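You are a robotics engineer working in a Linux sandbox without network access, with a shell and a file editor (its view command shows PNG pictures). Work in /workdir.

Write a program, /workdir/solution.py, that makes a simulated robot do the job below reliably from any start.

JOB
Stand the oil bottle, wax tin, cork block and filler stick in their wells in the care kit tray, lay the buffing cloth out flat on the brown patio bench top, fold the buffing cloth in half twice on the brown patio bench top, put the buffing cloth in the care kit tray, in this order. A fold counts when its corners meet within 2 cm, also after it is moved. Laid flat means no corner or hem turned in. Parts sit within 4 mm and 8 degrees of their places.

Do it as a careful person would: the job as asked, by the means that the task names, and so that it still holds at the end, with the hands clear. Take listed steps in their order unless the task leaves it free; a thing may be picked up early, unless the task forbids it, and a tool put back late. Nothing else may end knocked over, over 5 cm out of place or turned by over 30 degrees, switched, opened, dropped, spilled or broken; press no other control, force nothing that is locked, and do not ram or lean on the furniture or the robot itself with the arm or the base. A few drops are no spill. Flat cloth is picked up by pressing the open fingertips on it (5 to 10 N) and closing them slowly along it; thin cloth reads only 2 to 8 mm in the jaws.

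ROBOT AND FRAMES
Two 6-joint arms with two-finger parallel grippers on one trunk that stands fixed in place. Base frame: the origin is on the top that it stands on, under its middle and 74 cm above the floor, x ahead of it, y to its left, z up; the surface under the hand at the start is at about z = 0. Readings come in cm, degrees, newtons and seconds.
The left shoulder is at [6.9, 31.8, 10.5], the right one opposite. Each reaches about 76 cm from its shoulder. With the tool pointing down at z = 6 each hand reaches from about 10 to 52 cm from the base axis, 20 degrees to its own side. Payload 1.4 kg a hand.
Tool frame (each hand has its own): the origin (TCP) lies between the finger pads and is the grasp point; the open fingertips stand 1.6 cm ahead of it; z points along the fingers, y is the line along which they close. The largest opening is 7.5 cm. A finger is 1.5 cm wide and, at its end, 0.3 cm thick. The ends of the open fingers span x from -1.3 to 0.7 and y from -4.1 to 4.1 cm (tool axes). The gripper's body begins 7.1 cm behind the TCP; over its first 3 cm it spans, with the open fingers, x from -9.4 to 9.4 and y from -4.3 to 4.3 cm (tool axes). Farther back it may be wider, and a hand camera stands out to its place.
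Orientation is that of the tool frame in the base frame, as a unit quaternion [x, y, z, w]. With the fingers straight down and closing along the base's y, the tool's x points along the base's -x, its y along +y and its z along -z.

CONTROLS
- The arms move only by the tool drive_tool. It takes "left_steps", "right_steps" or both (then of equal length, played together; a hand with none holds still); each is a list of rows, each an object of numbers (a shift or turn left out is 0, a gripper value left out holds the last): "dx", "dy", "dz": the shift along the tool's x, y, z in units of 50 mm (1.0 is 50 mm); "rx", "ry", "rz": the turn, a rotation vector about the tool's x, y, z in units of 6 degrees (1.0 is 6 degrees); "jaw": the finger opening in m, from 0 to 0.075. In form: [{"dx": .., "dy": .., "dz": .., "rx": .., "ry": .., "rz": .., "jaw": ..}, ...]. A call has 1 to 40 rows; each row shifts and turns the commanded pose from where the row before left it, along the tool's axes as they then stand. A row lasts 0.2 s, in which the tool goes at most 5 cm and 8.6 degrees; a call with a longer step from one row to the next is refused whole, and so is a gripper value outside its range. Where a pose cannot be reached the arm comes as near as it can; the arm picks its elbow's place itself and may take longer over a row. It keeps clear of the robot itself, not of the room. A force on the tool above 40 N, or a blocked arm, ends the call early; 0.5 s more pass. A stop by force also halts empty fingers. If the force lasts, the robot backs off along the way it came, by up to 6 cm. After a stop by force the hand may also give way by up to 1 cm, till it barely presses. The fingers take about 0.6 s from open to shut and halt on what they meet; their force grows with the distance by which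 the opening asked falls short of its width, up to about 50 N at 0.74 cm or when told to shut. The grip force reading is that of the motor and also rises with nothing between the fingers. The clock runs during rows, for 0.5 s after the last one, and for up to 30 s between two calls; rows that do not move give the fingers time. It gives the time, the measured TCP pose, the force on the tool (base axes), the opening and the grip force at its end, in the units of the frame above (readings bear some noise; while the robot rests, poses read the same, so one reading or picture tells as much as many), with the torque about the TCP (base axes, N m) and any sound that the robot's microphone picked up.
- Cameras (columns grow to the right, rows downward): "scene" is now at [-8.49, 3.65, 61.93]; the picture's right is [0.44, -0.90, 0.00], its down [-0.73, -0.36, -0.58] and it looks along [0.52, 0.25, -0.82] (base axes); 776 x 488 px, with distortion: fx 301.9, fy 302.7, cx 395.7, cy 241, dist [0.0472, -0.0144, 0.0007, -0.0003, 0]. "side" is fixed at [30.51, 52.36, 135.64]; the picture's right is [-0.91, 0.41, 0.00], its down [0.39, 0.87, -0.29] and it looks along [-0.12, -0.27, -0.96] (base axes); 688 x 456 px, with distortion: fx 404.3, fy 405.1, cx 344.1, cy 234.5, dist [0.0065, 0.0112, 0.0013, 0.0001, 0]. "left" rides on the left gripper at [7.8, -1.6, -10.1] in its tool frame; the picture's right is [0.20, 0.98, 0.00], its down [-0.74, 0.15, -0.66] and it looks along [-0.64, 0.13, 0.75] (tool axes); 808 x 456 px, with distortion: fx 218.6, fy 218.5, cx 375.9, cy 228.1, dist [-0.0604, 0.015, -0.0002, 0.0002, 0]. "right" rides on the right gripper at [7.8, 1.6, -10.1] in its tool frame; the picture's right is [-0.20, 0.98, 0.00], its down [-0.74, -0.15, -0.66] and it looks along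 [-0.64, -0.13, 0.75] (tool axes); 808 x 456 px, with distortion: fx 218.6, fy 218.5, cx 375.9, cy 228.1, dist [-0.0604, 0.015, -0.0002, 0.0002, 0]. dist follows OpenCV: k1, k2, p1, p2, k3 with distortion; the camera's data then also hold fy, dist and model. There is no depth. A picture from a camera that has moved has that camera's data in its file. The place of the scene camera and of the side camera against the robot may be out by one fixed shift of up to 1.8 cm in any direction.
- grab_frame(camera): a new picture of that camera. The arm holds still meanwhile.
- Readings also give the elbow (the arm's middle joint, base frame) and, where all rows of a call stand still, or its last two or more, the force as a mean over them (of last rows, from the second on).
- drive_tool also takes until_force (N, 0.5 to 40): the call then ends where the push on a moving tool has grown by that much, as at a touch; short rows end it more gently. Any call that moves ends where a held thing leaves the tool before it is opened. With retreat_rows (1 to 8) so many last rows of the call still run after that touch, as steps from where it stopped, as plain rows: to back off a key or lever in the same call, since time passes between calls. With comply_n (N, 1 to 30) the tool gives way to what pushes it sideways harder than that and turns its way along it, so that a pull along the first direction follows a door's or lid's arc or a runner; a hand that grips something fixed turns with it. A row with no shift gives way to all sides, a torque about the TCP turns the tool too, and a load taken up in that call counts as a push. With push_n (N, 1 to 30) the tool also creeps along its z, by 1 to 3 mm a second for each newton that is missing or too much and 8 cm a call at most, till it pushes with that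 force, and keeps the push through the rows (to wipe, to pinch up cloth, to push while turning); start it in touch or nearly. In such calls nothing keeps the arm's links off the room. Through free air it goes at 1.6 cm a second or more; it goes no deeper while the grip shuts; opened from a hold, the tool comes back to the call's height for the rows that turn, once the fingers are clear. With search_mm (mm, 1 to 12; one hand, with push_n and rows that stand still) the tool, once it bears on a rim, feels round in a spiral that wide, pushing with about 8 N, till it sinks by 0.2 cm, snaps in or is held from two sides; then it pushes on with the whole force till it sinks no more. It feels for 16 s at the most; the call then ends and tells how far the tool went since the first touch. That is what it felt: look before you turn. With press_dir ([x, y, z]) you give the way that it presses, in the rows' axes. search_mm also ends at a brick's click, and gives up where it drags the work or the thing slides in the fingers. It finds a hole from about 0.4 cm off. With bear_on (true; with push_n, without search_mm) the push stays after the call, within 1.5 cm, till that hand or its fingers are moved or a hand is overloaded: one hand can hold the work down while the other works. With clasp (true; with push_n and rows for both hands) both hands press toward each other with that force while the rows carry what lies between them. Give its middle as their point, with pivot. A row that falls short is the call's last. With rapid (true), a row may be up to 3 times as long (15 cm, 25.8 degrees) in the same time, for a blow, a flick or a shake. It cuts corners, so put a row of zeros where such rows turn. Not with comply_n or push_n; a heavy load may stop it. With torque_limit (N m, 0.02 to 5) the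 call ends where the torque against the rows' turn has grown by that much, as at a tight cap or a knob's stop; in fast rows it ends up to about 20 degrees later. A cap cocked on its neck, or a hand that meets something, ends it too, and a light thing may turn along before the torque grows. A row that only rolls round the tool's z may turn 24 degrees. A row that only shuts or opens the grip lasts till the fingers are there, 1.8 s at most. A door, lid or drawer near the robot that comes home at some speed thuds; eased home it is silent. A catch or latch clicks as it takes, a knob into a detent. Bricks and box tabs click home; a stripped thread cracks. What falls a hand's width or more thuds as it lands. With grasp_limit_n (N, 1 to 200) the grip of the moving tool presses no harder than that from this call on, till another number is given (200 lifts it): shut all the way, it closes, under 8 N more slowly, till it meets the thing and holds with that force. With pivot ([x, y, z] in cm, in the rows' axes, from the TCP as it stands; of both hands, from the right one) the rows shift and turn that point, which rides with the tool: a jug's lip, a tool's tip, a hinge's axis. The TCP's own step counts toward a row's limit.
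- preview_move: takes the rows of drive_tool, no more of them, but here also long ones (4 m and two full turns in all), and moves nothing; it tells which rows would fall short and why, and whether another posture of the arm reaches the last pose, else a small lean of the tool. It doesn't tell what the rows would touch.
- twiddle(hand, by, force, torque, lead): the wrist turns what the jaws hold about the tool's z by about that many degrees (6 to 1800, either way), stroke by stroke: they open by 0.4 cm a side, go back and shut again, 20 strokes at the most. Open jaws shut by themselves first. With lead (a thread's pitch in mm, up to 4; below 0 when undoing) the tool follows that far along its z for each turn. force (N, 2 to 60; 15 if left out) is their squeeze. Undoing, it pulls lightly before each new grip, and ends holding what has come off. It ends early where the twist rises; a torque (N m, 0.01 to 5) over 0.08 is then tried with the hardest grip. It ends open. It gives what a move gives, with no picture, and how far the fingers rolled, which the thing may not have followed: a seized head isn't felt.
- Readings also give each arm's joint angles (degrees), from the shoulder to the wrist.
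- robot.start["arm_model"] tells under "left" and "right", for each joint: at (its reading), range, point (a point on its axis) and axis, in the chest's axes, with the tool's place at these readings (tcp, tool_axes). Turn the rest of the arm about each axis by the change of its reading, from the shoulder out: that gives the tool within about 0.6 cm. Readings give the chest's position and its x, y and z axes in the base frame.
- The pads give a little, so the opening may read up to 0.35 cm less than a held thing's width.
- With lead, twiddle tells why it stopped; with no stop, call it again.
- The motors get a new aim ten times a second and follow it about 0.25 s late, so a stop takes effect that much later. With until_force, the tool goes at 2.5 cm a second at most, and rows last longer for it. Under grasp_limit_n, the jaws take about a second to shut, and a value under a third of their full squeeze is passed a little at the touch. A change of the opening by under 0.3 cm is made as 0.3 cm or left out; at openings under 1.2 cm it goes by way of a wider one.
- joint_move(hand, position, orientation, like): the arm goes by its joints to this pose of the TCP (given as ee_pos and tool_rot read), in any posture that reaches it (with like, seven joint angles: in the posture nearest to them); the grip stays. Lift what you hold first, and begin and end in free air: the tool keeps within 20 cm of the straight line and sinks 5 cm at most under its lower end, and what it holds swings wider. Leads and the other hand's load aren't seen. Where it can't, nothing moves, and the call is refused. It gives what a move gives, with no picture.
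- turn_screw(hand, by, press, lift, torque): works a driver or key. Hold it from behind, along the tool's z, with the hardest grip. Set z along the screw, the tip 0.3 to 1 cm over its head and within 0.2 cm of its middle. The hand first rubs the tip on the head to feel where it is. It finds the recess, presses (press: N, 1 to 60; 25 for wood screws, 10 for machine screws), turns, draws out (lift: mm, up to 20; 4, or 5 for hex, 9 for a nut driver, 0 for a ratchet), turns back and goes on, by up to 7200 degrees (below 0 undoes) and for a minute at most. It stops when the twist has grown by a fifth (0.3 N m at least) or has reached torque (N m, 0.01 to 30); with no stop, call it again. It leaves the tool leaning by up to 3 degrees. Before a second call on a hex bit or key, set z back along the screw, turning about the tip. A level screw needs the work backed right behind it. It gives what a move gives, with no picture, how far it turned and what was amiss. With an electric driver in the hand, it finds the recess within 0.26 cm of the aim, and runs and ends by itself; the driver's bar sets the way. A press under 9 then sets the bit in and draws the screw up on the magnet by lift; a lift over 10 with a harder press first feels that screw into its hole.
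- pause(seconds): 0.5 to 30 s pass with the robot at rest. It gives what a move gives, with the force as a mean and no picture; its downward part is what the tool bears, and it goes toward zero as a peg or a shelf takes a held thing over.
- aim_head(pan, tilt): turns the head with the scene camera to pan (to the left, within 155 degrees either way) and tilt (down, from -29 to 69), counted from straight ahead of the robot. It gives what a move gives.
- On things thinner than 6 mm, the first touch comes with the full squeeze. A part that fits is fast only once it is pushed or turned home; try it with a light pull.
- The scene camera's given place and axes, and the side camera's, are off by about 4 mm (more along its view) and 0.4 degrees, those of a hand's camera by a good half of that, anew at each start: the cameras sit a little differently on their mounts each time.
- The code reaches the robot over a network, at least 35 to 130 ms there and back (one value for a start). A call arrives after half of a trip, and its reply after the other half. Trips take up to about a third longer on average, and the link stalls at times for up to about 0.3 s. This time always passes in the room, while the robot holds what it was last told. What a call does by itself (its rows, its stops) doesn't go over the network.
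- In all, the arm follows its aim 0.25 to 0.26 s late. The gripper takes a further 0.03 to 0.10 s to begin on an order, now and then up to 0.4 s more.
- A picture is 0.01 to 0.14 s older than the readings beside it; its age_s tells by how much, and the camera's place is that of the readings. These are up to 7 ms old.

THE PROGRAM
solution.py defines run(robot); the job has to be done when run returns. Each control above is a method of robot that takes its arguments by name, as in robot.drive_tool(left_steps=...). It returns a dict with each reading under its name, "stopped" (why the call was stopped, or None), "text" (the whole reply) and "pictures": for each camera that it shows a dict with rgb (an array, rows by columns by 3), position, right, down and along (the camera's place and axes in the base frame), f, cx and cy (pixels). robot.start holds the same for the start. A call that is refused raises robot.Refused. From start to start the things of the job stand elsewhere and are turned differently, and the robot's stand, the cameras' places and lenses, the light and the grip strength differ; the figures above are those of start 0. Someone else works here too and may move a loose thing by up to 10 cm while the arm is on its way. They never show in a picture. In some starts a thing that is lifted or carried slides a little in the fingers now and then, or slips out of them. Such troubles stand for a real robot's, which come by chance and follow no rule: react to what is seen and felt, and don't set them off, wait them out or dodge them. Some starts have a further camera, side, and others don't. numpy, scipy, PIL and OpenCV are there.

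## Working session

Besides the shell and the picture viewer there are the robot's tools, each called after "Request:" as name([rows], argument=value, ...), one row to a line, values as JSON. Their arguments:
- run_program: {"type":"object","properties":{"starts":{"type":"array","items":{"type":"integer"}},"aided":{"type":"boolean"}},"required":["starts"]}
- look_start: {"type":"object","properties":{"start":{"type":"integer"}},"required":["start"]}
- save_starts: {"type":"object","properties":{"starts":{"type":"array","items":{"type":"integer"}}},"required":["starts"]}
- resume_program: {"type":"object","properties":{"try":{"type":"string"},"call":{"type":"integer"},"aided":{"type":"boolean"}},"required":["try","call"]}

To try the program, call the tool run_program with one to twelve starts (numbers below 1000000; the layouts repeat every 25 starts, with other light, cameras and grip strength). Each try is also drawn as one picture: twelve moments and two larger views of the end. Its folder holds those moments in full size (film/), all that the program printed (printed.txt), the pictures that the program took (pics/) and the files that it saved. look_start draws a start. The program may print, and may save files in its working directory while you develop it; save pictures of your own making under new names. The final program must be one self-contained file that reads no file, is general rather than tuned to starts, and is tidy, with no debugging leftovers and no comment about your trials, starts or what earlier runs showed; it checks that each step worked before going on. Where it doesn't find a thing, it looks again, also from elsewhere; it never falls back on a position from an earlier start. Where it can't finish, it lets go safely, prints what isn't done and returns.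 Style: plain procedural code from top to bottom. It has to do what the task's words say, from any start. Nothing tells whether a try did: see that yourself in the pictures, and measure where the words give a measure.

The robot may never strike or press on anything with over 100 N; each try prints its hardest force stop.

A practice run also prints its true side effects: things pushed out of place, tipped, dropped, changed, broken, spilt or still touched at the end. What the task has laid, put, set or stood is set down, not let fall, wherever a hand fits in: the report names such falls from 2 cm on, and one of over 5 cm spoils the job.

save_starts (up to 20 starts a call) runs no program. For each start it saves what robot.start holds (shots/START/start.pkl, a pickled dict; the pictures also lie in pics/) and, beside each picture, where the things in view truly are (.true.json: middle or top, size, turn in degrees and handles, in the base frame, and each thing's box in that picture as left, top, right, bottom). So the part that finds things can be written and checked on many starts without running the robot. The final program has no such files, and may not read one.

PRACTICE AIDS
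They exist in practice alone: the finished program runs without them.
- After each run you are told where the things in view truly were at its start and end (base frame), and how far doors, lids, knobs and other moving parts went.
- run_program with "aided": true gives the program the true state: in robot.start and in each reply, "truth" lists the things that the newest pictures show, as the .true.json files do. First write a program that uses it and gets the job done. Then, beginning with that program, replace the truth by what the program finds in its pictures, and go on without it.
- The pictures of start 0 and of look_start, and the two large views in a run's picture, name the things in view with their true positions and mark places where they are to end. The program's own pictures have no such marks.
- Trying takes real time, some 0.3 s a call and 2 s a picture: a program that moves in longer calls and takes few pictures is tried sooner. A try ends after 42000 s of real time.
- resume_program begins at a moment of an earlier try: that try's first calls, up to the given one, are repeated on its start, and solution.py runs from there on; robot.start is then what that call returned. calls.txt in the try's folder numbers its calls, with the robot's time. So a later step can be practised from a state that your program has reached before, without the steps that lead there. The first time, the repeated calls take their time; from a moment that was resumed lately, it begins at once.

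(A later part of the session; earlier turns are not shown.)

```bash
cd /workdir; cat dev/src/00_head.py dev/src/40_motion.py
```

```text
"""Stock the care kit tray: stand four parts in their wells, then flatten, fold and stow the cloth.

Lengths are in cm and angles in degrees, in the robot's base frame unless said otherwise.
"""
import itertools
import math
import re
from types import SimpleNamespace

import cv2
import numpy as np
from scipy.optimize import least_squares
from scipy.spatial.transform import Rotation

HANDS = ("left", "right")
UP = np.array([0.0, 0.0, 1.0])
DOWN = np.diag([-1.0, 1.0, -1.0])

# The arms: pan, shoulder, elbow, wrist pitch, wrist side and roll.
ARM_BASE = {"left": np.array([6.0, 30.0, 10.5]), "right": np.array([6.0, -30.0, 10.5])}
SHOULDER_OUT, UPPER_ARM, WRIST_LINK = 2.0, 26.4, 7.4
FOREARM = np.array([24.5, 0.0, 6.0])
TOOL_OFFSET = np.array([4.4, 0.0, 16.63])
FINGERTIP = np.array([0.1, 0.0, 1.6])
JOINT_LOW = np.array([-148.0, -88.0, -68.0, -178.0, -88.0, -118.0])
JOINT_HIGH = np.array([148.0, 118.0, 57.0, -2.0, 88.0, 118.0])
STRETCHED = -46.0
FRICTION_LAG = np.array([0.37, 1.12, 0.86, 0.78, 0.7, 0.74])
STIFFNESS = np.array([80.0, 80.0, 80.0, 10.0, 10.0, 10.0])
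# How far out an arm may be: its joints' zeros, its base's place, and its camera's place and aim.
ERROR_SPREAD = np.array([1.5, 1.5, 2.0, 2.5, 2.5, 4.0] + [2.0] * 3 + [0.15] * 3 + [0.3] * 3)
# Tool poses from which a hand's camera sees the tray: offset from the tray, pitch, side tilt and roll.
CALIBRATION_VIEWS = {
    "left": (((0, 4, 20), 22, 0, 0), ((12, -4, 19), 27, 0, 0), ((8, 8, 19), 22, 0, -40),
             ((-2, -12, 20), 25, 0, 50), ((-6, 0, 18), 15, 20, 0)),
    "right": (((0, -14, 22), 35, 0, 0), ((-10, -14, 20), 22, 0, 0), ((-12, -8, 22), 30, 0, -40),
              ((6, -20, 20), 27, 0, 50), ((6, -24, 24), 35, 30, 40)),
}

# The tray, in its own frame: the origin is under its middle, x points to the rack with the wells.
TRAY_HALF, TRAY_HEIGHT, TRAY_FLOOR, RACK_TOP = (16.5, 12.8), 3.6, 0.6, 2.3
BAY_CENTRE, BAY_HALF = np.array([-3.93, 0.0]), (11.94, 12.17)
RACK_CENTRE, RACK_HALF = np.array([12.2, 0.0]), (3.67, 12.17)
TRAY_WALLS = (((-16.19, 0), (0.31, 12.8)), ((8.27, 0), (0.26, 12.8)), ((16.19, 0), (0.31, 12.8)),
              ((0, -12.49), (16.5, 0.31)), ((0, 12.49), (16.5, 0.31)))

# Colours against the bench's, as logarithms (brightness when lit from above, red over green, green over blue),
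# and how loosely they hold: steel mirrors what is round it.
AMBER, BROWN, BLACK = (-0.1, 0.2, 0.3, 1), (-0.1, 0.02, 0.13, 1), (-0.35, -0.25, -0.25, 1)
STEEL, YELLOW, CORK = (0.15, -0.22, -0.12, 2.2), (0.31, -0.07, 0.7, 1), (0.25, -0.03, 0.11, 1)
GREY, GREEN, ORANGE = (0.5, -0.19, -0.17, 1), (0.1, -0.3, -0.16, 1), (0.24, 0.02, 0.16, 1)
SHADE = np.array([-0.75, 0.07, 0.06])
# The parts in the order of the job. A size is a radius or two half sides; grip is how far above the foot
# the fingers end; sure is the score from which a sighting counts.
# A profile runs from the foot to the top's middle: share of the size, height, colour from there on.
PARTS = (
    SimpleNamespace(name="oil bottle", size=(1.95,), height=10.4, grip=4.0, sure=0.95, well=(2.08,), seat=np.array([12.28, -8.85]),
                    profile=((1, 0, BROWN), (1, 7.25, AMBER), (0.59, 8.55, BLACK), (0.59, 10.4, BLACK), (0, 10.4, None))),
    SimpleNamespace(name="wax tin", size=(2.7,), height=3.8, grip=2.05, sure=1.0, well=(2.83,), seat=np.array([12.28, -2.23]),
                    profile=((1, 0, STEEL), (1, 3.8, None), (0.91, 3.8, YELLOW), (0, 3.8, None))),
    SimpleNamespace(name="cork block", size=(2.8, 1.8), height=3.8, grip=2.05, sure=1.25, well=(2.95, 1.95), seat=np.array([12.28, 5.02]),
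                    profile=((1, 0, CORK), (1, 3.8, CORK), (0, 3.8, None))),
    SimpleNamespace(name="filler stick", size=(0.9,), height=6.8, grip=4.3, sure=1.05, well=(1.03,), seat=np.array([12.28, 9.84]),
                    profile=((1, 0, GREY), (1, 2.0, GREEN), (1, 4.35, ORANGE), (1, 6.8, ORANGE), (0, 6.8, None))),
)
GRIP_FORCE, GRIP_SLACK, RELEASE_SLACK = 40.0, 2.4, 1.0
CLOTH_SIDE, FOLDED_SIDE, PINCH_OPENING, RIDGE_OPENING, WIDE_OPENING = 35.0, 17.5, 4.0, 4.4, 7.4
# How much is missing at a corner that is bent up, or tucked under; the shear that the second fold takes out again.
BENT_GAP, TUCKED_GAP, WANTED_SHEAR = 1.3, 2.9, 0.25
LOOP_DEPTH = 2.2
# How hanging cloth is brought down, in shares of the way and of the height: onto the bench, or over its edge.
SWOOP = (0, 0.11, 0.4, 0.69, 0.89, 0.99, 1), (1, 0.91, 0.74, 0.54, 0.3, 0.1, 0)
DRAG = (0, 0, 0.14, 0.55, 0.84, 1), (1, 0.33, 0.32, 0.26, 0.08, 0)
# --------------------------------------------------------------------------- moving


class Trouble(Exception):
    """A step didn't go as planned; its text says how."""


def read_pose(reading, hand):
    return np.array(reading[hand + "_ee_pos"], float), Rotation.from_quat(reading[hand + "_tool_rot"]).as_matrix()


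def note(job, reading):
    """Keep the readings of a reply."""
    job.reading = reading
    for hand, side in zip(HANDS, (-1, 1)):
        j = reading[hand + "_joint angles"]
        job.q[hand] = np.array([side * j[0], j[1], j[3] - 90, j[4] - 90, -side * (j[5] - 90), -side * j[6]])


def tool(job, hand):
    return true_pose(job, hand, job.q[hand])


def width(job, hand):
    return job.reading[hand + "_width"]


def reachable(job, hand, pose):
    return joints_for(job, hand, pose) is not None


def row_between(a, b):
    shift, turn = a[1].T @ (b[0] - a[0]) / 5, rotvec(a[1].T @ b[1]) / 6
    return dict(zip(("dx", "dy", "dz", "rx", "ry", "rz"), np.r_[shift, turn].round(6).tolist()))


def steps_between(a, b, step, turn):
    return max(norm(b[0] - a[0]) / step, norm(rotvec(a[1].T @ b[1])) / turn)


def drive(job, rows, **options):
    """Play rows; gives why the call was stopped or fell short, and then the arms are commanded to where they are."""
    try:
        note(job, job.robot.drive_tool(**{hand + "_steps": steps for hand, steps in rows.items()}, **options))
    except job.robot.Refused as refusal:
        raise Trouble(refusal)
    problem = job.reading["stopped"] or next((line for line in job.reading["text"].splitlines() if "out of reach" in line), None)
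    if problem:
        job.command.update({hand: read_pose(job.reading, hand) for hand in (HANDS if job.reading["stopped"] else rows)})
    return problem


def send(job, commands, jaws=None, **options):
    """Play equally long lists of commanded poses, splitting the steps that are too long for a row.

    jaws gives a hand's opening, or a list of openings for its steps. Cloth that shifts between the fingers
    stops a call as a lost thing does; then the rest is played on.
    """
    count, openings = len(next(iter(commands.values()))), {hand: np.atleast_1d(opening) for hand, opening in (jaws or {}).items()}
    poses, hands, done, stops = {hand: commands.get(hand, [job.command[hand]] * count) for hand in HANDS}, list(commands), 0, 0
    while done < count:
        rows, steps, last = {hand: [] for hand in hands}, [], dict(job.command)
        for k in range(done, count):
            pieces = 1 + int(max(steps_between(last[hand], poses[hand][k], 4.8, 8.3) for hand in hands))
            if len(steps) + pieces > 40 and steps:
                break
            steps += [k] * pieces
            for hand in hands:
                between = [blend(last[hand], poses[hand][k], piece / pieces) for piece in range(pieces + 1)]
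                rows[hand] += [row_between(a, b) for a, b in zip(between, between[1:])]
                last[hand] = poses[hand][k]
                if hand in openings and (k < len(openings[hand]) or stops and k == done):
                    rows[hand][-pieces]["jaw"] = min(float(openings[hand][min(k, len(openings[hand]) - 1)]), 7.5) / 100
        previous, job.command, done = job.command, last, steps[-1] + 1
        try:
            problem = drive(job, rows, **options)
        except Trouble:
            job.command = previous
            raise
        if problem:
            row = re.search(r"row (\d+).*held thing left", problem)
            if not row or not job.on_cloth or stops > 8:
                raise Trouble(problem)
            hands, done, stops = HANDS, steps[min(int(row[1]), len(steps)) - 1], stops + 1


def give(hand, q, force):
    """How far the soft joints give way when the fingertips bear down with a force."""
    tips = [tip_of(forward(hand, q + 0.1 * step))[2] for step in np.r_[np.zeros((1, 6)), np.eye(6)]]
    return np.degrees(force * np.degrees((np.array(tips[1:]) - tips[0]) / 0.1) / 100 / STIFFNESS)


def keeps_apart(job, paths, apart=1.2):
    """Whether the arms stay that far apart along these paths, or at least come no nearer than they are."""
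    least = min(apart, arm_gap(job, job.q) - 0.3)
    return all(arm_gap(job, {**job.q, **dict(zip(paths, step))}) > least for step in zip(*paths.values()))


def follow(job, paths, jaws=None, forces=None, apart=1.2, **options):
    """Take the joints through equally long paths, each command leading by the joint's friction.

    forces tells for each hand and step how hard the fingertips are to bear down.
    """
    if not keeps_apart(job, paths, apart):
        raise Trouble("the arms would meet")
    commands = {}
    for hand, path in paths.items():
        previous, commanded = job.q[hand], inverse(hand, job.command[hand])
        lead = 0 if commanded is None else np.clip(commanded - previous, -FRICTION_LAG, FRICTION_LAG)
        commands[hand] = []
        for k, q in enumerate(path):
            aim = q - give(hand, q, forces[hand][k]) if forces else q
            moves = np.abs(aim - previous) > 0.04
            lead, previous = np.where(moves, np.sign(aim - previous) * FRICTION_LAG, lead), np.where(moves, aim, previous)
            commands[hand].append(forward(hand, aim + lead))
    send(job, commands, jaws, **options)


def learn_drift(job, hand, q, share=0.25):
    """After a free move to these joint angles, correct what the arm is believed to be commanded to."""
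    wanted, reached = forward(hand, q), forward(hand, job.q[hand])
    miss = np.r_[reached[0] - wanted[0], rotvec(reached[1] @ wanted[1].T)]
    job.command[hand] = nudge(job.command[hand], miss * max(share, 0.8 * (norm(miss[:3]) > 0.6)))
    return norm(miss[:3])


def eased(length):
    """Shares of a way of so many full steps, with shorter steps at both ends."""
    speeds = np.r_[0.35, 0.7, np.ones(max(0, math.ceil(length - 1.8))), 0.6, 0.3] if length > 1 else np.ones(2)
    return np.cumsum(speeds) / speeds.sum()


def must_reach(job, hand, pose):
    q = joints_for(job, hand, pose, -8)
    if q is None:
        raise Trouble(f"the {hand} hand can't reach {pose[0].round(1)}")
    return np.clip(q, JOINT_LOW, JOINT_HIGH)


def glide(job, routes, step=2.5, jaws=None):
    """Move the hands in straight lines through their routes' poses, in step with each other."""
    routes = {hand: [tool(job, hand), *route] for hand, route in routes.items()}
    legs = np.max([[steps_between(a, b, step, 6) + 1e-6 for a, b in zip(route, route[1:])] for route in routes.values()], axis=0)
    marks = np.interp(eased(legs.sum()) * legs.sum(), np.r_[0, np.cumsum(legs)], np.arange(len(legs) + 1))
    places = [(min(int(mark), len(legs) - 1), mark) for mark in marks]
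    follow(job, {hand: [must_reach(job, hand, blend(route[leg], route[leg + 1], mark - leg)) for leg, mark in places]
                 for hand, route in routes.items()}, jaws)


def joint_paths(job, routes, step=3.5):
    """Paths that turn each joint evenly from one pose of a route to the next, in step with each other."""
    stops = {hand: np.array([job.q[hand], *(must_reach(job, hand, pose) for pose in route)]) for hand, route in routes.items()}
    legs = 1e-6
    for hand, qs in stops.items():
        poses = [[forward(hand, q) for q in np.linspace(a, b, 5)] for a, b in zip(qs, qs[1:])]
        legs = np.maximum(legs, [4 * max(steps_between(a, b, step, 7) for a, b in zip(leg, leg[1:])) for leg in poses])
    marks = eased(legs.sum()) * legs.sum()
    return {hand: np.array([np.interp(marks, np.r_[0, np.cumsum(legs)], joint) for joint in qs.T]).T
            for hand, qs in stops.items()}


def raised(job, hand, pose, height):
    """The pose lifted straight up till the fingertips are at least at that height."""
    tip = tip_of(pose)
    return pose if tip[2] >= height else nearest_pose(job, hand, at_height(tip, height), pose[1], joints_for(job, hand, pose))


def spare_room(job, hand, path, opening):
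    """By how much a path clears everything beyond the berth that is wanted; that is less near its two ends."""
    poses = [true_pose(job, hand, q) for q in (job.q[hand], *path)]
    tips, room = np.array([tip_of(pose) for pose in poses]), clearance(job, hand, poses, opening)
    spare = []
    for values, wanted in ((room, 2.5), (tips[:, 2], 6.0)):
        allowed = [values[end] - 0.3 + 0.4 * np.linalg.norm(tips[:, :2] - tips[end, :2], axis=1) for end in (0, -1)]
        spare.append((values - np.minimum(wanted, np.min(allowed, axis=0))).min())
    return min(spare)


def travel(job, goals, jaws=None):
    """Take the hands to their goals through free air, going as high as it takes to clear everything."""
    options = []
    for height in (0, 8, 10.5, 13, 16, 20, 25, 30):
        paths = joint_paths(job, {hand: [raised(job, hand, pose, height * share) for pose, share in (
            (tool(job, hand), 0.5), (tool(job, hand), 1), (goal, 1), (goal, 0.5), (goal, 0))] for hand, goal in goals.items()})
        options.append((min(spare_room(job, hand, path, max(width(job, hand), (jaws or {}).get(hand, 0)))
                            for hand, path in paths.items()), paths))
        if options[-1][0] >= 0:
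            break
    spare, paths = max(options, key=lambda option: option[0])
    if spare < -1.2:
        raise Trouble("there is no free way for the hand")
    if len(goals) == 2 and not keeps_apart(job, paths):
        for hand in HANDS if keeps_apart(job, {"left": paths["left"]}) else HANDS[::-1]:
            travel(job, {hand: goals[hand]}, jaws and {hand: jaws[hand]})
        return
    follow(job, paths, jaws)
    if max(learn_drift(job, hand, path[-1]) for hand, path in paths.items()) > 3.5:
        raise Trouble("a hand didn't get to its place")


def carry(job, routes, axes=None, step=2.5):
    """Move the fingertips in straight lines through points, the tools keeping as near as they can to these axes."""
    poses = {hand: [] for hand in routes}
    for hand, route in routes.items():
        start, q = tool(job, hand), job.q[hand]
        points = np.array([tip_of(start), *route], float)
        for along in np.arange(1, 3 * len(route) + 1) / 3:
            tip = np.array([np.interp(along, np.arange(len(points)), values) for values in points.T])
            wanted = blend(start, (start[0], axes[hand]), min(1.0, along / min(2, len(route))))[1] if axes else start[1]
            poses[hand].append(nearest_pose(job, hand, tip, wanted, q))
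            q = must_reach(job, hand, poses[hand][-1])
    follow(job, joint_paths(job, poses, step))


def come_to(job, goals, step=1.5):
    """Go straight to poses nearby, let the arms settle and learn how far they fall short."""
    glide(job, {hand: [pose] for hand, pose in goals.items()}, step)
    note(job, job.robot.pause(seconds=0.5))
    for hand, pose in goals.items():
        learn_drift(job, hand, must_reach(job, hand, pose), 0.5)


def set_jaws(job, openings, **options):
    """Open or shut the fingers of still hands through these lists of openings."""
    send(job, {hand: [job.command[hand]] * len(steps) for hand, steps in openings.items()}, openings, **options)


def bearing(hand, point):
    return heading(point[:2] - ARM_BASE[hand][:2])


def within_reach(job, hand, pose, margin=4.0):
    """The pose, with the tool tipped outward by as little as it takes for the arm to get there."""
    axis = -rot_z(bearing(hand, pose[0]))[:, 1]
    for tip in np.arange(0, 100, 1.5):
        tipped = pose[0], rot(axis * tip) @ pose[1]
        if joints_for(job, hand, tipped, margin) is not None:
            return tipped
    raise Trouble(f"the {hand} hand can't reach {pose[0].round(1)}")


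def nearest_pose(job, hand, tip, axes, q=None):
    """The pose with the fingertips at a point whose axes come as near to these as the arm allows without going straight."""
    exact = joints_for(job, hand, tip_pose(tip, axes), 7)
    if exact is not None and exact[2] > STRETCHED:
        return tip_pose(tip, axes)
    low, high = joint_low(tip[2] + 1.6) + 7, JOINT_HIGH - 7
    q = np.array([bearing(hand, tip), 20, -10, -60, 0, 0]) if q is None else np.clip(q, low + 0.1, high - 0.1)

    def misfit(q):
        pose = true_pose(job, hand, q)
        out = (pose[0] - pose[1] @ TOOL_OFFSET - ARM_BASE[hand])[:2] @ direction(q[0])
        return np.r_[(tip_of(pose) - tip) * 60, rotvec(pose[1] @ axes.T), 30 * max(0, 5 - out), 2 * max(0, STRETCHED - q[2])]

    pose = true_pose(job, hand, least_squares(misfit, q, bounds=(low, high), max_nfev=40, ftol=1e-4).x)
    if norm(tip_of(pose) - tip) > 0.5:
        raise Trouble(f"the {hand} hand can't reach {np.round(tip, 1)}")
    return pose


def easy_pose(job, hand, point, roll=0.0, pitch=0.0):
    """The tool at a point, tipped outward by that pitch or as much more as it takes to get there."""
    point = np.asarray(point, float)
    return within_reach(job, hand, (point, rot_z(bearing(hand, point)) @ rot_y(-pitch) @ rot_z(roll) @ DOWN))


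def rest_pose(job, hand, angle=None):
    """Raised and turned outward, clear of the work and of the scene camera's view of it."""
    angle = (55 if hand == "left" else -70) if angle is None else angle
    return easy_pose(job, hand, at_height(ARM_BASE[hand][:2] + 30 * direction(angle), 24), pitch=30)


def park(job, hands=HANDS):
    away = {hand: rest_pose(job, hand) for hand in hands if norm(rest_pose(job, hand)[0] - tool(job, hand)[0]) > 3}
    if away:
        travel(job, away)
```

```bash
cd /workdir; cat dev/src/70_cloth.py dev/src/72_pinch.py
```

```text
# --------------------------------------------------------------------------- seeing the cloth


def yellowness(view):
    """Near 1 on the cloth, near 0 on wood and on white."""
    r, g, b = cv2.split(smooth(view, 0.7))
    return np.clip((g - b - 0.39 * (r - b)) / (g + b + 12) / 0.16, 0, 1) * (r > 0.9 * g)


def cloth_hue(view):
    """Like yellowness, but for close views, in which the cloth turns pale where it is seen at a slant."""
    r, g, b = cv2.split(smooth(view, 0.7))
    hue, sure = (g - b) / (np.abs(r - b) + 6), yellowness(view) > 0.9
    return np.clip(1 + (hue - (np.median(hue[sure]) if sure.any() else 0.7)) / 0.24, 0, 1) * (g - b > 0.14 * (g + b))


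def cloth_shape(job, view, z=0.2, cell=0.2):
    """The largest yellow patch, the tin aside, mapped on the level z, or None. Its outline runs anticlockwise."""
    tin = PARTS[1]
    hide_part(view, tin, seat_pose(job, tin))
    ground = grid_points((-25, 75), (-75, 100), cell, z)
    yellow = sample(yellowness(view) * ~view.hidden, project(view, ground))
    mask = cv2.morphologyEx((yellow > 0.5).astype(np.uint8), cv2.MORPH_OPEN, np.ones((3, 3)))
    _, patches = cv2.connectedComponents(cv2.morphologyEx(mask, cv2.MORPH_CLOSE, np.ones((5, 5))))
    areas = np.bincount(patches.ravel(), ((yellow > 0.85) * (patches > 0)).ravel()) * cell ** 2
    if areas.max() < 30:
        return None
    contour = cv2.findContours((patches == areas.argmax()).astype(np.uint8), cv2.RETR_EXTERNAL, cv2.CHAIN_APPROX_NONE)[0][0]
    mask = cv2.drawContours(np.zeros_like(mask), [contour], 0, 1, -1)
    points = ground[mask > 0][:, :2]
    return SimpleNamespace(outline=ground[contour[:, 0, 1], contour[:, 0, 0], :2], points=points, middle=points.mean(0),
                           cover=len(points) * (cell / CLOTH_SIDE) ** 2, cell=cell, origin=ground[0, 0, :2], level=z,
                           depth=cv2.distanceTransform(mask, cv2.DIST_L2, 5) * cell)


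def depth_in(shape, points):
    """How far points lie inside the shape's outline."""
    return sample(shape.depth, ((points - shape.origin) / shape.cell)[..., ::-1])


def see_cloth(job):
    """Get the arms out of the way and look for the cloth: on the bench first, then to the sides."""
    park(job)
    shape = cloth_shape(job, look_towards(job, (36, -18)))
    if shape and shape.middle[1] < 25:
        return shape
    travel(job, {"left": rest_pose(job, "left", 0)})
    for place in ((10, 60), (30, 40), (30, -45)):
        shape = cloth_shape(job, look_towards(job, place))
        if shape:
            return shape
    raise Trouble("the cloth isn't in sight")


def bench_edge(job):
    """The x at which the reddish bench top ends ahead of the robot."""
    park(job)
    view, ground = look_towards(job, (36, -18)), grid_points((45, 75), (-36, -6), 0.25)
    r, g, _ = cv2.split(smooth(view, 1.0))
    redness = np.median(sample(np.log((r + 3) / (g + 3)), project(view, ground)), axis=1)
    return ground[4 + np.argmax(redness[:-8] - redness[8:]), 0, 0]


def hem_pixels(view, yellow, points, normals, reach):
    """Which of these points of an outline have the cloth's edge within reach along their normals, and the edge's pixels."""
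    pixels = project(view, points[:, None] + np.linspace(-reach, reach, 41)[:, None] * normals[:, None])
    inside = sample(yellow, pixels) > 0.5
    found = visible(view, pixels).all(1) & inside[:, :2].all(1) & ~inside[:, -2:].any(1)
    return found, project(view, points + ((inside.mean(1) - 0.5) * 2 * reach)[:, None] * normals)[found]


def aim_by_cloth(job, hand, shape):
    """Correct where the fingertips are reckoned to be, by the cloth's outline in the hand's picture."""
    job.errors[hand][6:9] -= job.aim[hand]
    job.aim[hand] = np.zeros(3)
    view, tip = look(job, hand), tip_of(tool(job, hand))
    reckoned, yellow, change = view.pose, cloth_hue(view), np.zeros(6)
    along = np.roll(shape.outline, -4, 0) - np.roll(shape.outline, 4, 0)
    normals = np.c_[along[:, 1], -along[:, 0], np.zeros(len(along))] / (np.linalg.norm(along, axis=1)[:, None] + 1e-9)
    points = np.c_[shape.outline, np.full(len(along), shape.level)]
    near = np.flatnonzero(np.linalg.norm(points - tip, axis=1) < 27)[::4]
    for reach in (2.4, 1.4, 1.0):
        found, pixels = hem_pixels(view, yellow, points[near], normals[near], reach)
        if found.sum() < 8:
            return
        seen, facing = points[near[found]], normals[near[found]]

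        def misfit(change):
            view.pose = nudge(reckoned, change)
            off = ((on_plane(view, pixels, shape.level) - seen) * facing).sum(1)
            return np.r_[off / (0.15 + np.linalg.norm(seen - tip, axis=1) / 70), change / (0.5, 0.5, 0.2, 0.3, 0.3, 0.5)]

        change = least_squares(misfit, change, loss="soft_l1", max_nfev=15).x
        view.pose = nudge(reckoned, change)
    job.aim[hand] = at_height(compose(view.pose, compose(invert(reckoned), (tip, np.eye(3))))[0] - tip, 0)
    job.errors[hand][6:9] += job.aim[hand]
    job.trace("aim", hand, job.aim[hand], change[2:], found.sum(), round(np.median(np.abs(misfit(change))), 1))


def cloth_reach(job, hand, line):
    """How far the cloth reaches to the left and to the right of a line through the fingertips, by the hand's camera."""
    view, frame = look(job, hand), (at_height(tip_of(tool(job, hand)), 0.2), rot_z(line))
    band, yellow = grid_points((0, 4), (8, 23), 0.1) * (1 if hand == "left" else -1, 1, 1), cloth_hue(view)
    inside = [sample(yellow, project(view, place_points(frame, band * (1, side, 1)))) > 0.5 for side in (1, -1)]
    return [8 + 0.1 * np.median(np.cumprod(rows | np.roll(rows, -6, 1) & (np.arange(rows.shape[1]) < 140), 1).sum(1)) for rows in inside]


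def sharp_corners(outline, most=125):
    """Indices of the points where an outline turns a corner of at most so many degrees."""
    ahead, behind = np.roll(outline, -18, 0) - outline, np.roll(outline, 18, 0) - outline
    angles = np.degrees(np.arctan2(ahead[:, 0] * behind[:, 1] - ahead[:, 1] * behind[:, 0], (ahead * behind).sum(1))) % 360
    angles += np.arange(len(angles)) * 1e-6
    least = np.min([np.roll(angles, shift) for shift in range(-15, 16)], axis=0)
    return np.flatnonzero((angles == least) & (angles < most))


def stretches(outline, corners, first, way):
    """Stretches of an outline from one of its corners, one way round: where each ends, how far it bows, and if at a corner."""
    order = (first + way * np.arange(len(outline) // 2)) % len(outline)
    points = outline[order] - outline[first]
    lengths = np.linalg.norm(points, axis=1) + 1e-9
    inward = way * np.tril(points[:, None, 0] * points[:, 1] - points[:, None, 1] * points[:, 0]) / lengths[:, None]
    bows = np.maximum(-inward, inward / 2).max(1)
    ends = {*np.flatnonzero(np.isin(order, corners)), *(np.argmax(lengths > length) for length in (21, 24.5, 28, 31.5))}
    return [(outline[order[end]], bows[end], order[end] in corners) for end in ends if 19 < lengths[end] < CLOTH_SIDE + 3]


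def four_sides(shape):
    """The quadrilateral that fits a shape: its corners, anticlockwise from the far left, the sides that follow them,
    how much cloth is missing at each corner, and how far the far side is shifted to the left against the near one."""
    centre, size, angle = cv2.minAreaRect(shape.outline.astype(np.float32))
    corners = cv2.boxPoints((centre, size, angle)).astype(float)
    turn = wrap(angle, 90)
    corners = corners[np.argsort([(heading(corner - centre) - turn) % 360 for corner in corners])]
    for band in (4.0, 2.0, 1.2):
        lines = []
        for a, b in zip(corners, np.roll(corners, -1, 0)):
            along, out = (shape.outline - a) @ unit(b - a) / norm(b - a), (shape.outline - a) @ direction(heading(b - a) - 90)
            points = shape.outline[(np.abs(along - 0.5) < 0.42) & (np.abs(out) < band)]
            dx, dy, x, y = cv2.fitLine(np.r_[points, [a, b]].astype(np.float32), cv2.DIST_L1, 0, 0.01, 0.01).ravel()
            lines.append((-dy, dx, dy * x - dx * y))
        crossings = np.cross(np.roll(lines, 1, 0), lines)
        corners = crossings[:, :2] / crossings[:, 2:]
    tips = np.array([shape.outline[np.argsort(shape.outline @ unit(shape.middle - corner))[:3]].mean(0) for corner in corners])
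    return SimpleNamespace(corners=corners, sides=np.linalg.norm(np.roll(corners, -1, 0) - corners, axis=1),
                           gaps=np.linalg.norm(shape.points - corners[:, None], axis=-1).min(1),
                           shear=(norm(tips[0] - tips[2]) - norm(tips[1] - tips[3])) / math.sqrt(2))
# --------------------------------------------------------------------------- pinching the cloth


def pinch_pose(job, hand, point, yaw, room=1.2):
    """The most upright clear pose, short of a straight arm, with level fingertips on a point and the tool turned to a heading."""
    level, options = float(ground_level(job, at_height(point, 0))), []
    for pitch in range(-36, 41, 4):
        poses = [tip_pose(at_height(point, level + z), attitude(yaw, pitch)) for z in (0, 4)]
        joints = [joints_for(job, hand, pose, 6) for pose in poses]
        if all(q is not None for q in joints):
            options.append((abs(pitch - 1) + max(0, STRETCHED - joints[0][2]), poses))
    return next((poses[0] for _, poses in sorted(options, key=lambda option: option[0]) if clearance(job, hand, poses, 5).min() > room), None)


def pinch_near(job, hand, shape, target, yaw, margin, skews):
    """The cost and pose of the best pinch near a point of the outline, with both fingertips well on the cloth.

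    skews gives the cost of each turn of the tool away from the heading yaw.
    """
    points = shape.points[np.linalg.norm(shape.points - target, axis=1) < 8]
    options = []
    for skew, cost in skews.items():
        across = direction(yaw + skew + 90) * PINCH_OPENING / 2
        fits = np.min([depth_in(shape, points + side * across) for side in (-1, 0, 1)], axis=0) > margin
        if fits.any():
            point = points[np.argmin(np.linalg.norm(points - target, axis=1) + 100 * ~fits)]
            pose = pinch_pose(job, hand, point, yaw + skew)
            if pose:
                failures = sum(norm(point - spot) < 2.5 for spot in job.failed_spots)
                options.append((cost + norm(point - target) + 5 * (1 + pose[1][2, 2]) + 4 * failures, pose))
    return min(options, key=lambda option: option[0], default=(math.inf, None))


def yaw_of(pose):
    return wrap(heading(pose[1][:, 1]) - 90)


def bear_down(job, spots, forces, heights=(), shares=(0.6, 1)):
    """Bring the fingertips down at these poses through these heights and press with growing shares of these forces."""
    follow(job, {hand: [must_reach(job, hand, above(pose, z)) for z in (*heights, *[0.1] * len(shares))] for hand, pose in spots.items()},
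           forces={hand: np.r_[np.zeros(len(heights)), shares] * forces[hand] for hand in spots})


def press(job, spots, forces):
    """Settle just over these poses, then put the fingertips down and press with these forces."""
    come_to(job, {hand: above(pose, 1.6) for hand, pose in spots.items()})
    bear_down(job, spots, forces, (1.2, 0.7, 0.3, 0.1), (0.2, 0.5, 0.8, 1))


def shut_along(job, spots, force, opening, pressed=True):
    """Close the pressed fingertips slowly to an opening; should a call be stopped, press again and go on."""
    for _ in range(8):
        try:
            if not pressed:
                bear_down(job, spots, dict.fromkeys(spots, force))
            steps = 1 + int(max(width(job, hand) - opening for hand in spots) / 0.45)
            return set_jaws(job, {hand: np.linspace(width(job, hand), opening, steps + 1)[1:] if opening else [0] * 3
                                  for hand in spots}, grasp_limit_n=200)
        except Trouble:
            pressed = False


def pinch(job, spots, force=7.0, gathered=1.3):
    """Press the open fingertips on the cloth at these poses and close them along it, easing off for the last squeeze."""
    press(job, spots, dict.fromkeys(spots, force))
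    shut_along(job, spots, force, gathered)
    shut_along(job, spots, 4.0, 0, False)


def holds_cloth(job, hand):
    return 0.185 < width(job, hand) < 3


def let_go(job, hands, opening=PINCH_OPENING, rise=6.0):
    """Open the fingers and lift them off the cloth."""
    set_jaws(job, {hand: [opening] for hand in hands})
    carry(job, {hand: [tip_of(tool(job, hand)) + rise * UP] for hand in hands}, step=2)


def stroke(job, spots, shifts, jaws=None, force=3.0, rise=6.0):
    """Press the fingertips lightly on the cloth at these poses and slide them along the bench."""
    paths = {}
    for hand, pose in spots.items():
        poses = [pose] + [nearest_pose(job, hand, tip_of(pose) + at_height(share * shifts[hand], 0.1), pose[1], job.q[hand])
                          for share in np.linspace(0.2, 1, 5)]
        last = np.argmin(np.r_[clearance(job, hand, poses[1:], PINCH_OPENING + 0.5), 0] > 0.9)
        paths[hand] = [must_reach(job, hand, poses[min(k, last)]) for k in range(1, 6)]
    follow(job, paths, jaws, dict.fromkeys(paths, [force] * 5))
    carry(job, {hand: [tip_of(tool(job, hand)) + rise * UP] for hand in spots}, step=2)


def hover(job, shape, spots, opening):
    """Take the hands over poses on the cloth, and let their cameras correct their aim by its shape, if that is given."""
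    travel(job, {hand: above(pose, 4) for hand, pose in spots.items()}, dict.fromkeys(spots, opening))
    if shape:
        note(job, job.robot.pause(seconds=0.5))
        for hand in spots:
            aim_by_cloth(job, hand, shape)


def take(job, shape, spots, aim=True):
    """Pinch the cloth at these poses; a hand that comes up empty tries again a little further in."""
    job.failed_spots += [tip_of(pose)[:2] for pose in spots.values()]
    hover(job, shape if aim else None, spots, PINCH_OPENING)
    for attempt in range(1, 4):
        pinch(job, spots)
        spots = {hand: (pose[0] + at_height(0.6 * unit(shape.middle - tip_of(pose)[:2]), 0), pose[1])
                 for hand, pose in spots.items() if not holds_cloth(job, hand)}
        if not spots:
            return
        let_go(job, spots, PINCH_OPENING + 0.4 * attempt, 3.5)
    raise Trouble("the fingers don't get hold of the cloth")


def landing_pose(job, hand, point, yaw):
    """A clear pose with level fingertips on a point, turned from this heading by as little as the arm needs."""
    for turn in sorted(range(-112, 113, 8), key=abs):
        pose = pinch_pose(job, hand, point, yaw + turn, 1.5)
        if pose:
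            return pose
    raise Trouble(f"the {hand} hand can't get down at {np.round(point, 1)}")


def lay_start(landing, way, height, swing=0.0):
    """Where the fingertips wait before they lay the cloth along a way that ends at the landing pose."""
    return tip_of(landing) + at_height(swing * unit(way) - way, height + swing / 4)


def draw_down(job, landings, way, height, swing=0.0, profile=SWOOP):
    """Draw the hanging cloth down along the bench; a swing back first makes its lower edge land further behind."""
    shares, levels = np.array(profile)
    curve = np.c_[np.outer(shares - 1, way), np.maximum(levels * height, 1.5)]
    lengths = np.r_[0, np.cumsum(np.linalg.norm(np.diff(curve, axis=0), axis=1))]
    marks = np.r_[np.arange(0 if swing else 2, lengths[-1] - 4, 3.9), lengths[-1] - np.array([3.5, 1.6, 0.5, 0])]
    offsets = [at_height(share * swing * unit(way) - way, height + swing / 4) for share in (0.62, 0.24) if swing]
    offsets += list(np.array([np.interp(marks, lengths, values) for values in curve.T]).T)
    paths = {}
    for hand, landing in landings.items():
        start, paths[hand] = tool(job, hand), [job.q[hand]]
        for offset, share in zip(offsets, np.clip((np.arange(len(offsets)) - 1) / (len(offsets) - 4), 0, 1)):
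            pose = nearest_pose(job, hand, tip_of(landing) + offset, blend(start, landing, share)[1], paths[hand][-1])
            paths[hand].append(must_reach(job, hand, pose))
    follow(job, {hand: path[1:] for hand, path in paths.items()})


def put_cloth_down(job):
    """After a mishap, lower what the hands may still hold, beside the tray or where they are, and get them clear."""
    for _ in range(4):
        tips = {hand: tip_of(tool(job, hand)) for hand in HANDS}
        high = {hand: tip for hand, tip in tips.items() if width(job, hand) < 3 and tip[2] > 6}
        try:
            if high:
                middle = np.mean(list(high.values()), axis=0)
                shift = at_height((36, -20) if len(high) == 2 or "right" in high else (30, left_lane(job) - 8), middle[2]) - middle
                shift *= middle[1] < 40
                carry(job, {hand: [tip + shift, at_height(tip + shift, 4)] for hand, tip in high.items()},
                      {hand: attitude(bearing(hand, tip + shift), 20) for hand, tip in high.items()})
            low = [hand for hand in HANDS if width(job, hand) < 3 or tip_of(tool(job, hand))[2] < 3]
            return let_go(job, low) if low else None
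        except Trouble:
            pass
    set_jaws(job, {hand: [PINCH_OPENING] for hand in HANDS})
```

```bash
cd /workdir; cat dev/src/74_flatten.py dev/src/50_looking.py
```

```text
# --------------------------------------------------------------------------- laying the cloth out


def left_lane(job):
    """The y along which the left hand works beside the tray."""
    return min(place_points(job.tray, box_corners((-16.5, 16.5), (-12.8, 12.8), (0,)))[:, 1].min() - 6, -3.0)


def hem_place(job, hand, outward, apart):
    """Where a hand ends up that lays the cloth outward, as far as the left arm reaches, or inward."""
    lane = left_lane(job)
    far = ARM_BASE["left"][0] + math.sqrt(56.5 ** 2 - min(45.0, ARM_BASE["left"][1] - lane) ** 2)
    return np.array([far if outward else 21.5, lane - apart * (hand == "right")])


def round_base(hand, radius, angle, z):
    return at_height(ARM_BASE[hand][:2] + radius * direction(angle), z)


def draw_out(job, shape):
    """Lift the cloth by an outlying tip and draw it out along the bench; gives the way that its tail points."""
    options = []
    for tip, hand in itertools.product(shape.outline[sharp_corners(shape.outline, 150)], HANDS):
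        yaw = bearing(hand, tip) + wrap(heading(tip - shape.middle) - bearing(hand, tip), 180)
        cost, pose = pinch_near(job, hand, shape, tip, yaw, 1.6, {skew: abs(skew) / 30 for skew in range(-75, 76, 25)})
        options.append((cost - norm(tip - shape.middle) + 4 * (hand == "left"), hand, pose))
    _, hand, pose = min(options, key=lambda option: option[0], default=(0, None, None))
    if not pose:
        raise Trouble("the cloth is out of reach")
    take(job, shape, {hand: pose}, aim=False)
    head = np.array((20, -22) if hand == "left" else (24, -36))
    way, landing = head - (53, left_lane(job) - 1), landing_pose(job, hand, head, bearing(hand, head))
    start, finish = bearing(hand, pose[0]), lay_start(landing, way, 47)
    carry(job, {hand: [at_height(tip_of(pose), 20), round_base(hand, 29, start, 55)]}, {hand: attitude(start, 20)}, 3.5)
    arc = [easy_pose(job, hand, round_base(hand, 28, angle, 56), pitch=60) for angle in np.linspace(start, bearing(hand, finish), 4)[1:]]
    follow(job, joint_paths(job, {hand: arc}))
    carry(job, {hand: [finish]}, {hand: landing[1]})
    note(job, job.robot.pause(seconds=2))
    draw_down(job, {hand: landing}, way, 47)
    let_go(job, [hand])
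    return -unit(way)


def skew_costs(job, hand, outward):
    """The drawback of each turn of the jaws against the hem: askew they hold badly, and one that the arm
    can't keep till the end twists the corner."""
    skews = np.arange(-105 if hand == "left" else -45, 106, 15)
    kept = np.array([skew for skew in skews if pinch_pose(job, hand, hem_place(job, hand, outward, 31), skew, 1.5)] + [360])
    return {skew: 1.2 * abs(math.sin(math.radians(2 * skew))) + abs(skew) / 150 + np.abs(kept - skew).min() / 14 for skew in skews}


def plan_lay(job, shape, ends, skews):
    """How the left and the right hand take the cloth at two points of its outline and which way they lay it, or None."""
    yaw = wrap(heading(ends[0] - ends[1]) - 90)
    outward = (shape.middle - ends[0]) @ direction(yaw) < 0
    if abs(yaw) > 120:
        return None
    costs, poses = zip(*(pinch_near(job, hand, shape, end, yaw, 1.2, skews[hand, outward]) for hand, end in zip(HANDS, ends)))
    if not all(poses) or any(arm_gap(job, {hand: must_reach(job, hand, raised(job, hand, pose, height))
                                           for hand, pose in zip(HANDS, poses)}) < 3 for height in (0, 13)):
        return None
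    return SimpleNamespace(cost=sum(costs) + (not outward), spots=dict(zip(HANDS, poses)), yaw=yaw, outward=outward, ends=ends)


def choose_hold(job, shape, trail):
    """The plan to lift the cloth by a corner that has trailed, and as much of a hem beside it as lies open; or None."""
    edge, holds, best = shape.outline, [], (-math.inf, None)
    corners = sharp_corners(edge, 135)
    skews = {key: skew_costs(job, *key) for key in itertools.product(HANDS, (True, False))}
    for first, way in itertools.product(corners, (1, -1)):
        lag = (edge[corners] @ trail).max() - edge[first] @ trail
        for end, bow, at_corner in stretches(edge, corners, first, way):
            length = norm(end - edge[first])
            merit = min(length, CLOTH_SIDE) - 1.2 * max(0, lag - 2) - 2.5 * max(0, bow - 0.9 - 0.04 * length) + 5 * (at_corner and length > 31)
            holds += [(merit + 4 * (length < 31), (edge[first], end)), (merit, (end, edge[first]))]
    for merit, ends in sorted(holds, key=lambda hold: -hold[0]):
        plan = plan_lay(job, shape, ends, skews) if merit - 6 > max(best[0], -5) else None
        if plan and merit - plan.cost > best[0]:
            best = merit - plan.cost, plan
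    job.trace("hold", round(best[0], 1))
    return best[1]


def hands_apart(job):
    return norm(tip_of(tool(job, "left")) - tip_of(tool(job, "right")))


def stretch(job):
    """Draw the right hand away till the taut cloth holds it back; gives the distance between the hands."""
    tip, apart = tip_of(tool(job, "right")), hands_apart(job)
    for extra in np.arange(1.5, 1.25 * CLOTH_SIDE - apart, 1.5):
        carry(job, {"right": [tip - (0, extra, 0)]})
        if apart + extra - hands_apart(job) > 1.3:
            break
    return hands_apart(job)


def lay_out(job, shape, plan):
    """Lift the cloth with both hands, stretch it and draw it down on the bench; gives the way that its tail points."""
    def landings(apart):
        return {hand: landing_pose(job, hand, hem_place(job, hand, plan.outward, apart), yaw_of(plan.spots[hand]) - plan.yaw) for hand in HANDS}

    take(job, shape, plan.spots)
    start, height, swing, profile = (24, 33, 11, SWOOP) if plan.outward else (job.edge + 1.5, 36.5, 0, DRAG)
    way = np.array([hem_place(job, "left", plan.outward, 0)[0] - start, 0])
    spots, routes = landings(max(hands_apart(job) - 1, 17)), {}
    carry(job, {hand: [at_height(tip_of(tool(job, hand)), 13)] for hand in HANDS})
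    for hand in HANDS:
        first, last = tip_of(tool(job, hand)), lay_start(spots[hand], way, height, swing)
        routes[hand] = [at_height((first + last) / 2, 27), last]
    carry(job, routes, {hand: spots[hand][1] for hand in HANDS})
    spots = landings(stretch(job) - 0.3)
    job.trace("apart", round(hands_apart(job), 1), [(round(wrap(yaw_of(plan.spots[h]) - plan.yaw)), round(yaw_of(spots[h]))) for h in HANDS])
    draw_down(job, spots, way, height, swing, profile)
    bear_down(job, spots, dict.fromkeys(HANDS, 3.0), (0.8, 0.3), (0.2, 0.5, 0.8, 1))
    # The inner fingers stay put while the outer ones spread the corners.
    spread = {hand: spots[hand][1][:2, 1] * np.clip(spots[hand][1][:2, 1] @ (2 * np.sign(way[0]), side), -2.4, 2.4)
              for hand, side in zip(HANDS, (1.2, -2.4))}
    stroke(job, spots, spread, dict.fromkeys(HANDS, np.linspace(1.3, PINCH_OPENING + 0.5, 5)))
    return -unit(way)


def draw_diagonal(job, shape, quad, first):
    """Hold the cloth at both ends of a diagonal and draw these apart: right over a corner that is bent, else till it is square."""
    ends = dict(zip(HANDS, (first, first + 2)))
    ways = {hand: unit(quad.corners[end] - shape.middle) for hand, end in ends.items()}
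    spots = {hand: landing_pose(job, hand, quad.corners[end] - 5.5 * ways[hand], bearing(hand, quad.corners[end])) for hand, end in ends.items()}
    bent = [hand for hand, end in ends.items() if quad.gaps[end] > BENT_GAP]
    hover(job, shape if first else None, spots, 1.3)
    for hand in bent:
        press(job, spots, {**dict.fromkeys(HANDS, 7.0), hand: 2.0})
        stroke(job, {hand: spots[hand]}, {hand: 5.8 * ways[hand]}, force=2.0, rise=2.5)
        glide(job, {hand: [above(pose, 2.5)] for hand, pose in spots.items()})
    if not bent:
        wanted = hands_apart(job) + 0.7 * abs(quad.shear - WANTED_SHEAR) + 0.3
        press(job, spots, dict.fromkeys(HANDS, 2.5))
        for extra in np.arange(0.5, 3.6, 0.3):
            job.trace("  pull", round(extra, 1), round(hands_apart(job) - wanted, 2))
            if hands_apart(job) > wanted:
                break
            follow(job, {hand: [must_reach(job, hand, nearest_pose(job, hand, tip_of(pose) + at_height(extra * ways[hand], 0.1), pose[1], job.q[hand]))]
                         for hand, pose in spots.items()}, forces=dict.fromkeys(HANDS, [2.5]))
        carry(job, {hand: [tip_of(tool(job, hand)) + 5 * UP] for hand in HANDS}, step=2)


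def turn_round(job, shape, turn):
    """Turn the cloth where it lies by about a right angle, so that other corners come to the bench's edge."""
    touch = 9 * direction(90 - turn / 2)
    slide(job, shape.middle, np.array([37.0, -22.0]), turn, {"left": touch, "right": -touch}, 0, 5.0)


def spread_square(shape):
    """The quadrilateral of a cloth that is spread out and lies square to the robot, else None."""
    quad = four_sides(shape) if shape.cover > 0.93 else None
    fits = quad and 32 < quad.sides.min() and quad.sides.max() < 38 and abs(wrap(heading(quad.corners[0] - quad.corners[1]))) < 15
    return quad if fits else None


def lay_flat(job):
    """Lift and lay the cloth, each time by corners that trailed the time before, till it is seen to lie flat and square.

    A corner that is tucked under is made to trail over the bench's edge, which hooks it out.
    """
    trail, smoothed, best, stalls = np.zeros(2), 0, 0.0, 0
    for _ in range(40):
        try:
            shape = see_cloth(job)
            job.hook("flat", shape)
            best, stalls = (shape.cover, 0) if shape.cover > best + 0.03 else (best, stalls + 1)
            quad = spread_square(shape)
            if quad:
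                gap, worst, askew = quad.gaps.max(), quad.gaps.argmax(), quad.shear - WANTED_SHEAR
                if gap < BENT_GAP and shape.cover > 0.99 and quad.sides.min() > 34 and abs(askew) < 0.45 + 0.15 * smoothed:
                    return shape
                if smoothed < (2 if gap > BENT_GAP else 5) and gap < TUCKED_GAP:
                    smoothed += 1
                    draw_diagonal(job, shape, quad, worst % 2 if gap > BENT_GAP else int(askew > 0))
                    continue
                if gap > BENT_GAP:
                    trail = np.array([-1.0, 0.0])
                    if worst in (1, 2):
                        job.trace("turn tuck")
                        turn_round(job, shape, -85 if worst == 1 else 85)
                        shape = see_cloth(job)
                        job.hook("turned", shape)
            elif stalls >= 3 and 0.42 < shape.cover and best < 0.93:
                trail, best = np.zeros(2), 0.0
                job.trace("turn round")
                turn_round(job, shape, -80)
                continue
            smoothed, plan = 0, choose_hold(job, shape, trail) if shape.middle[1] < 25 else None
            if plan:
                job.trace("lay", np.array(plan.ends).round().tolist(), round(plan.yaw), plan.outward)
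            trail = lay_out(job, shape, plan) if plan else draw_out(job, shape)
            job.failed_spots = []
        except Trouble as trouble:
            job.trace("TROUBLE", trouble)
            put_cloth_down(job)
    raise Trouble("the cloth doesn't come to lie flat")
# --------------------------------------------------------------------------- looking and calibrating


def look(job, camera):
    """A new picture, with its camera's pose corrected by the calibration."""
    view = make_view(job.robot.grab_frame(camera=camera)["pictures"][camera])
    if camera in HANDS:
        q = inverse(camera, compose(view.given, invert(job.mount[camera])))
        view.q = job.q[camera] = job.q[camera] if q is None else q
        view.pose = camera_pose(job, camera, view.q)
        hide_hand(view, job.mount[camera], width(job, camera))
    else:
        view.pose = view.given[0] + job.scene_error[:3], view.given[1] @ rot(job.scene_error[3:])
    return view


def look_towards(job, point):
    """A picture of the scene camera with the head turned to a point."""
    offset = at_height(point, 0) - job.head
    aim = np.array([heading(offset), min(65.0, math.degrees(math.atan2(-offset[2], norm(offset[:2]))))])
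    if norm(aim - job.reading["head pan, tilt"]) > 4:
        note(job, job.robot.aim_head(pan=float(aim[0]), tilt=float(aim[1])))
    return look(job, "scene")


def calibrate_scene(job, view):
    """Correct the scene camera's pose by a view of it that has been fitted to the tray."""
    job.scene_error = np.r_[view.pose[0] - view.given[0], rotvec(view.given[1].T @ view.pose[1])]


def calibrate_arm(job, hand, match=None):
    """Fit the arm's errors to all its camera's sightings of the tray, this match being the newest."""
    if match:
        keep = slice(None, None, 1 + len(match.points) // 70)
        lens = SimpleNamespace(focal=match.view.focal, centre=match.view.centre, dist=match.view.dist)
        job.sightings[hand].append((lens, match.view.q, place_points(job.tray, match.points[keep]),
                                    match.pixels[keep], match.across[keep]))
    home = np.array([0.0, 26.0, -16.0, -10.0, 0.0, 0.0])

    def misfit(errors):
        drift = true_pose(job, hand, home, errors)[0] - forward(hand, home)[0]
        return np.concatenate([errors / ERROR_SPREAD, drift / job.drift_spread] + [
            ((project(lens, points, camera_pose(job, hand, q, errors)) - pixels) * across).sum(1) / 1.2
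            for lens, q, points, pixels, across in job.sightings[hand]])

    job.errors[hand] = least_squares(misfit, job.errors[hand], loss="soft_l1", f_scale=2, max_nfev=12).x
    return true_pose(job, hand, home)[0] - forward(hand, home)[0]


def sight_tray(job, hand):
    """Take a picture with a hand's camera and, if it shows the tray well, learn from it."""
    view = look(job, hand)
    expected = view.pose
    if not job.sightings[hand]:
        aim_at_rack(view, job.tray, 45, range(-9, 10, 3))
    match = fit_to_tray(view, job.tray)
    if match and len(match.points) > 150:
        calibrate_arm(job, hand, match)
    else:
        view.pose, match = expected, None
    return view, match


def calibrate(job):
    """Find the tray, and learn from views of it how far the arms' and cameras' readings are out."""
    for point in ((38, 8), (35, -25), (30, 40), (38, 8)):
        view = look_towards(job, point)
        job.tray = spot_tray(view)
        if job.tray:
            break
    else:
        raise Trouble("the tray isn't in sight")
    for hand in HANDS:
        for offset, pitch, side, roll in CALIBRATION_VIEWS[hand]:
            point = job.tray[0] + offset
            pose = point, rot_z(bearing(hand, point)) @ rot_y(-pitch) @ rot_x(side) @ rot_z(roll) @ DOWN
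            if reachable(job, hand, pose):
                travel(job, {hand: pose})
                note(job, job.robot.pause(seconds=0.5))
                sight_tray(job, hand)
        park(job, [hand])
        if len(job.sightings[hand]) < 3:
            raise Trouble(f"the {hand} hand's camera doesn't find the tray")
        if hand == "left":
            shift = at_height(calibrate_arm(job, hand), 0)
            job.tray, job.drift_spread = (job.tray[0] - shift, job.tray[1]), 0.25
            job.sightings[hand] = [(lens, q, points - shift, *rest) for lens, q, points, *rest in job.sightings[hand]]
            job.errors[hand][6:9] -= shift
            view.pose = view.pose[0] - shift, view.pose[1]
            fit_to_tray(view, job.tray, (0.4, 0.5), (4, 3, 2))
            calibrate_scene(job, view)


def begin(robot):
    """The job's state, as the start gives it."""
    start = robot.start
    job = SimpleNamespace(
        robot=robot, q={}, command={hand: read_pose(start, hand) for hand in HANDS}, tray=None, places={}, failed_spots=[],
        head=np.array(start["pictures"]["scene"]["position"], float), scene_error=np.zeros(6), drift_spread=3.0,
        errors={hand: np.zeros(15) for hand in HANDS}, sightings={hand: [] for hand in HANDS},
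        aim=dict.fromkeys(HANDS, np.zeros(3)), on_cloth=False,
        load=dict.fromkeys(HANDS, np.zeros((0, 3))),
        mount={hand: compose(invert(read_pose(start, hand)), given_pose(start["pictures"][hand])) for hand in HANDS})
    note(job, start)
    return job


def rise_clear(job):
    """Take both hands straight up, then to their rests."""
    routes = {}
    for hand in HANDS:
        position, axes = tool(job, hand)
        routes[hand] = [within_reach(job, hand, (position + rise * UP, axes)) for rise in (2, 5, 8, 12)]
    glide(job, routes)
    follow(job, joint_paths(job, {hand: [rest_pose(job, hand)] for hand in HANDS}))
```

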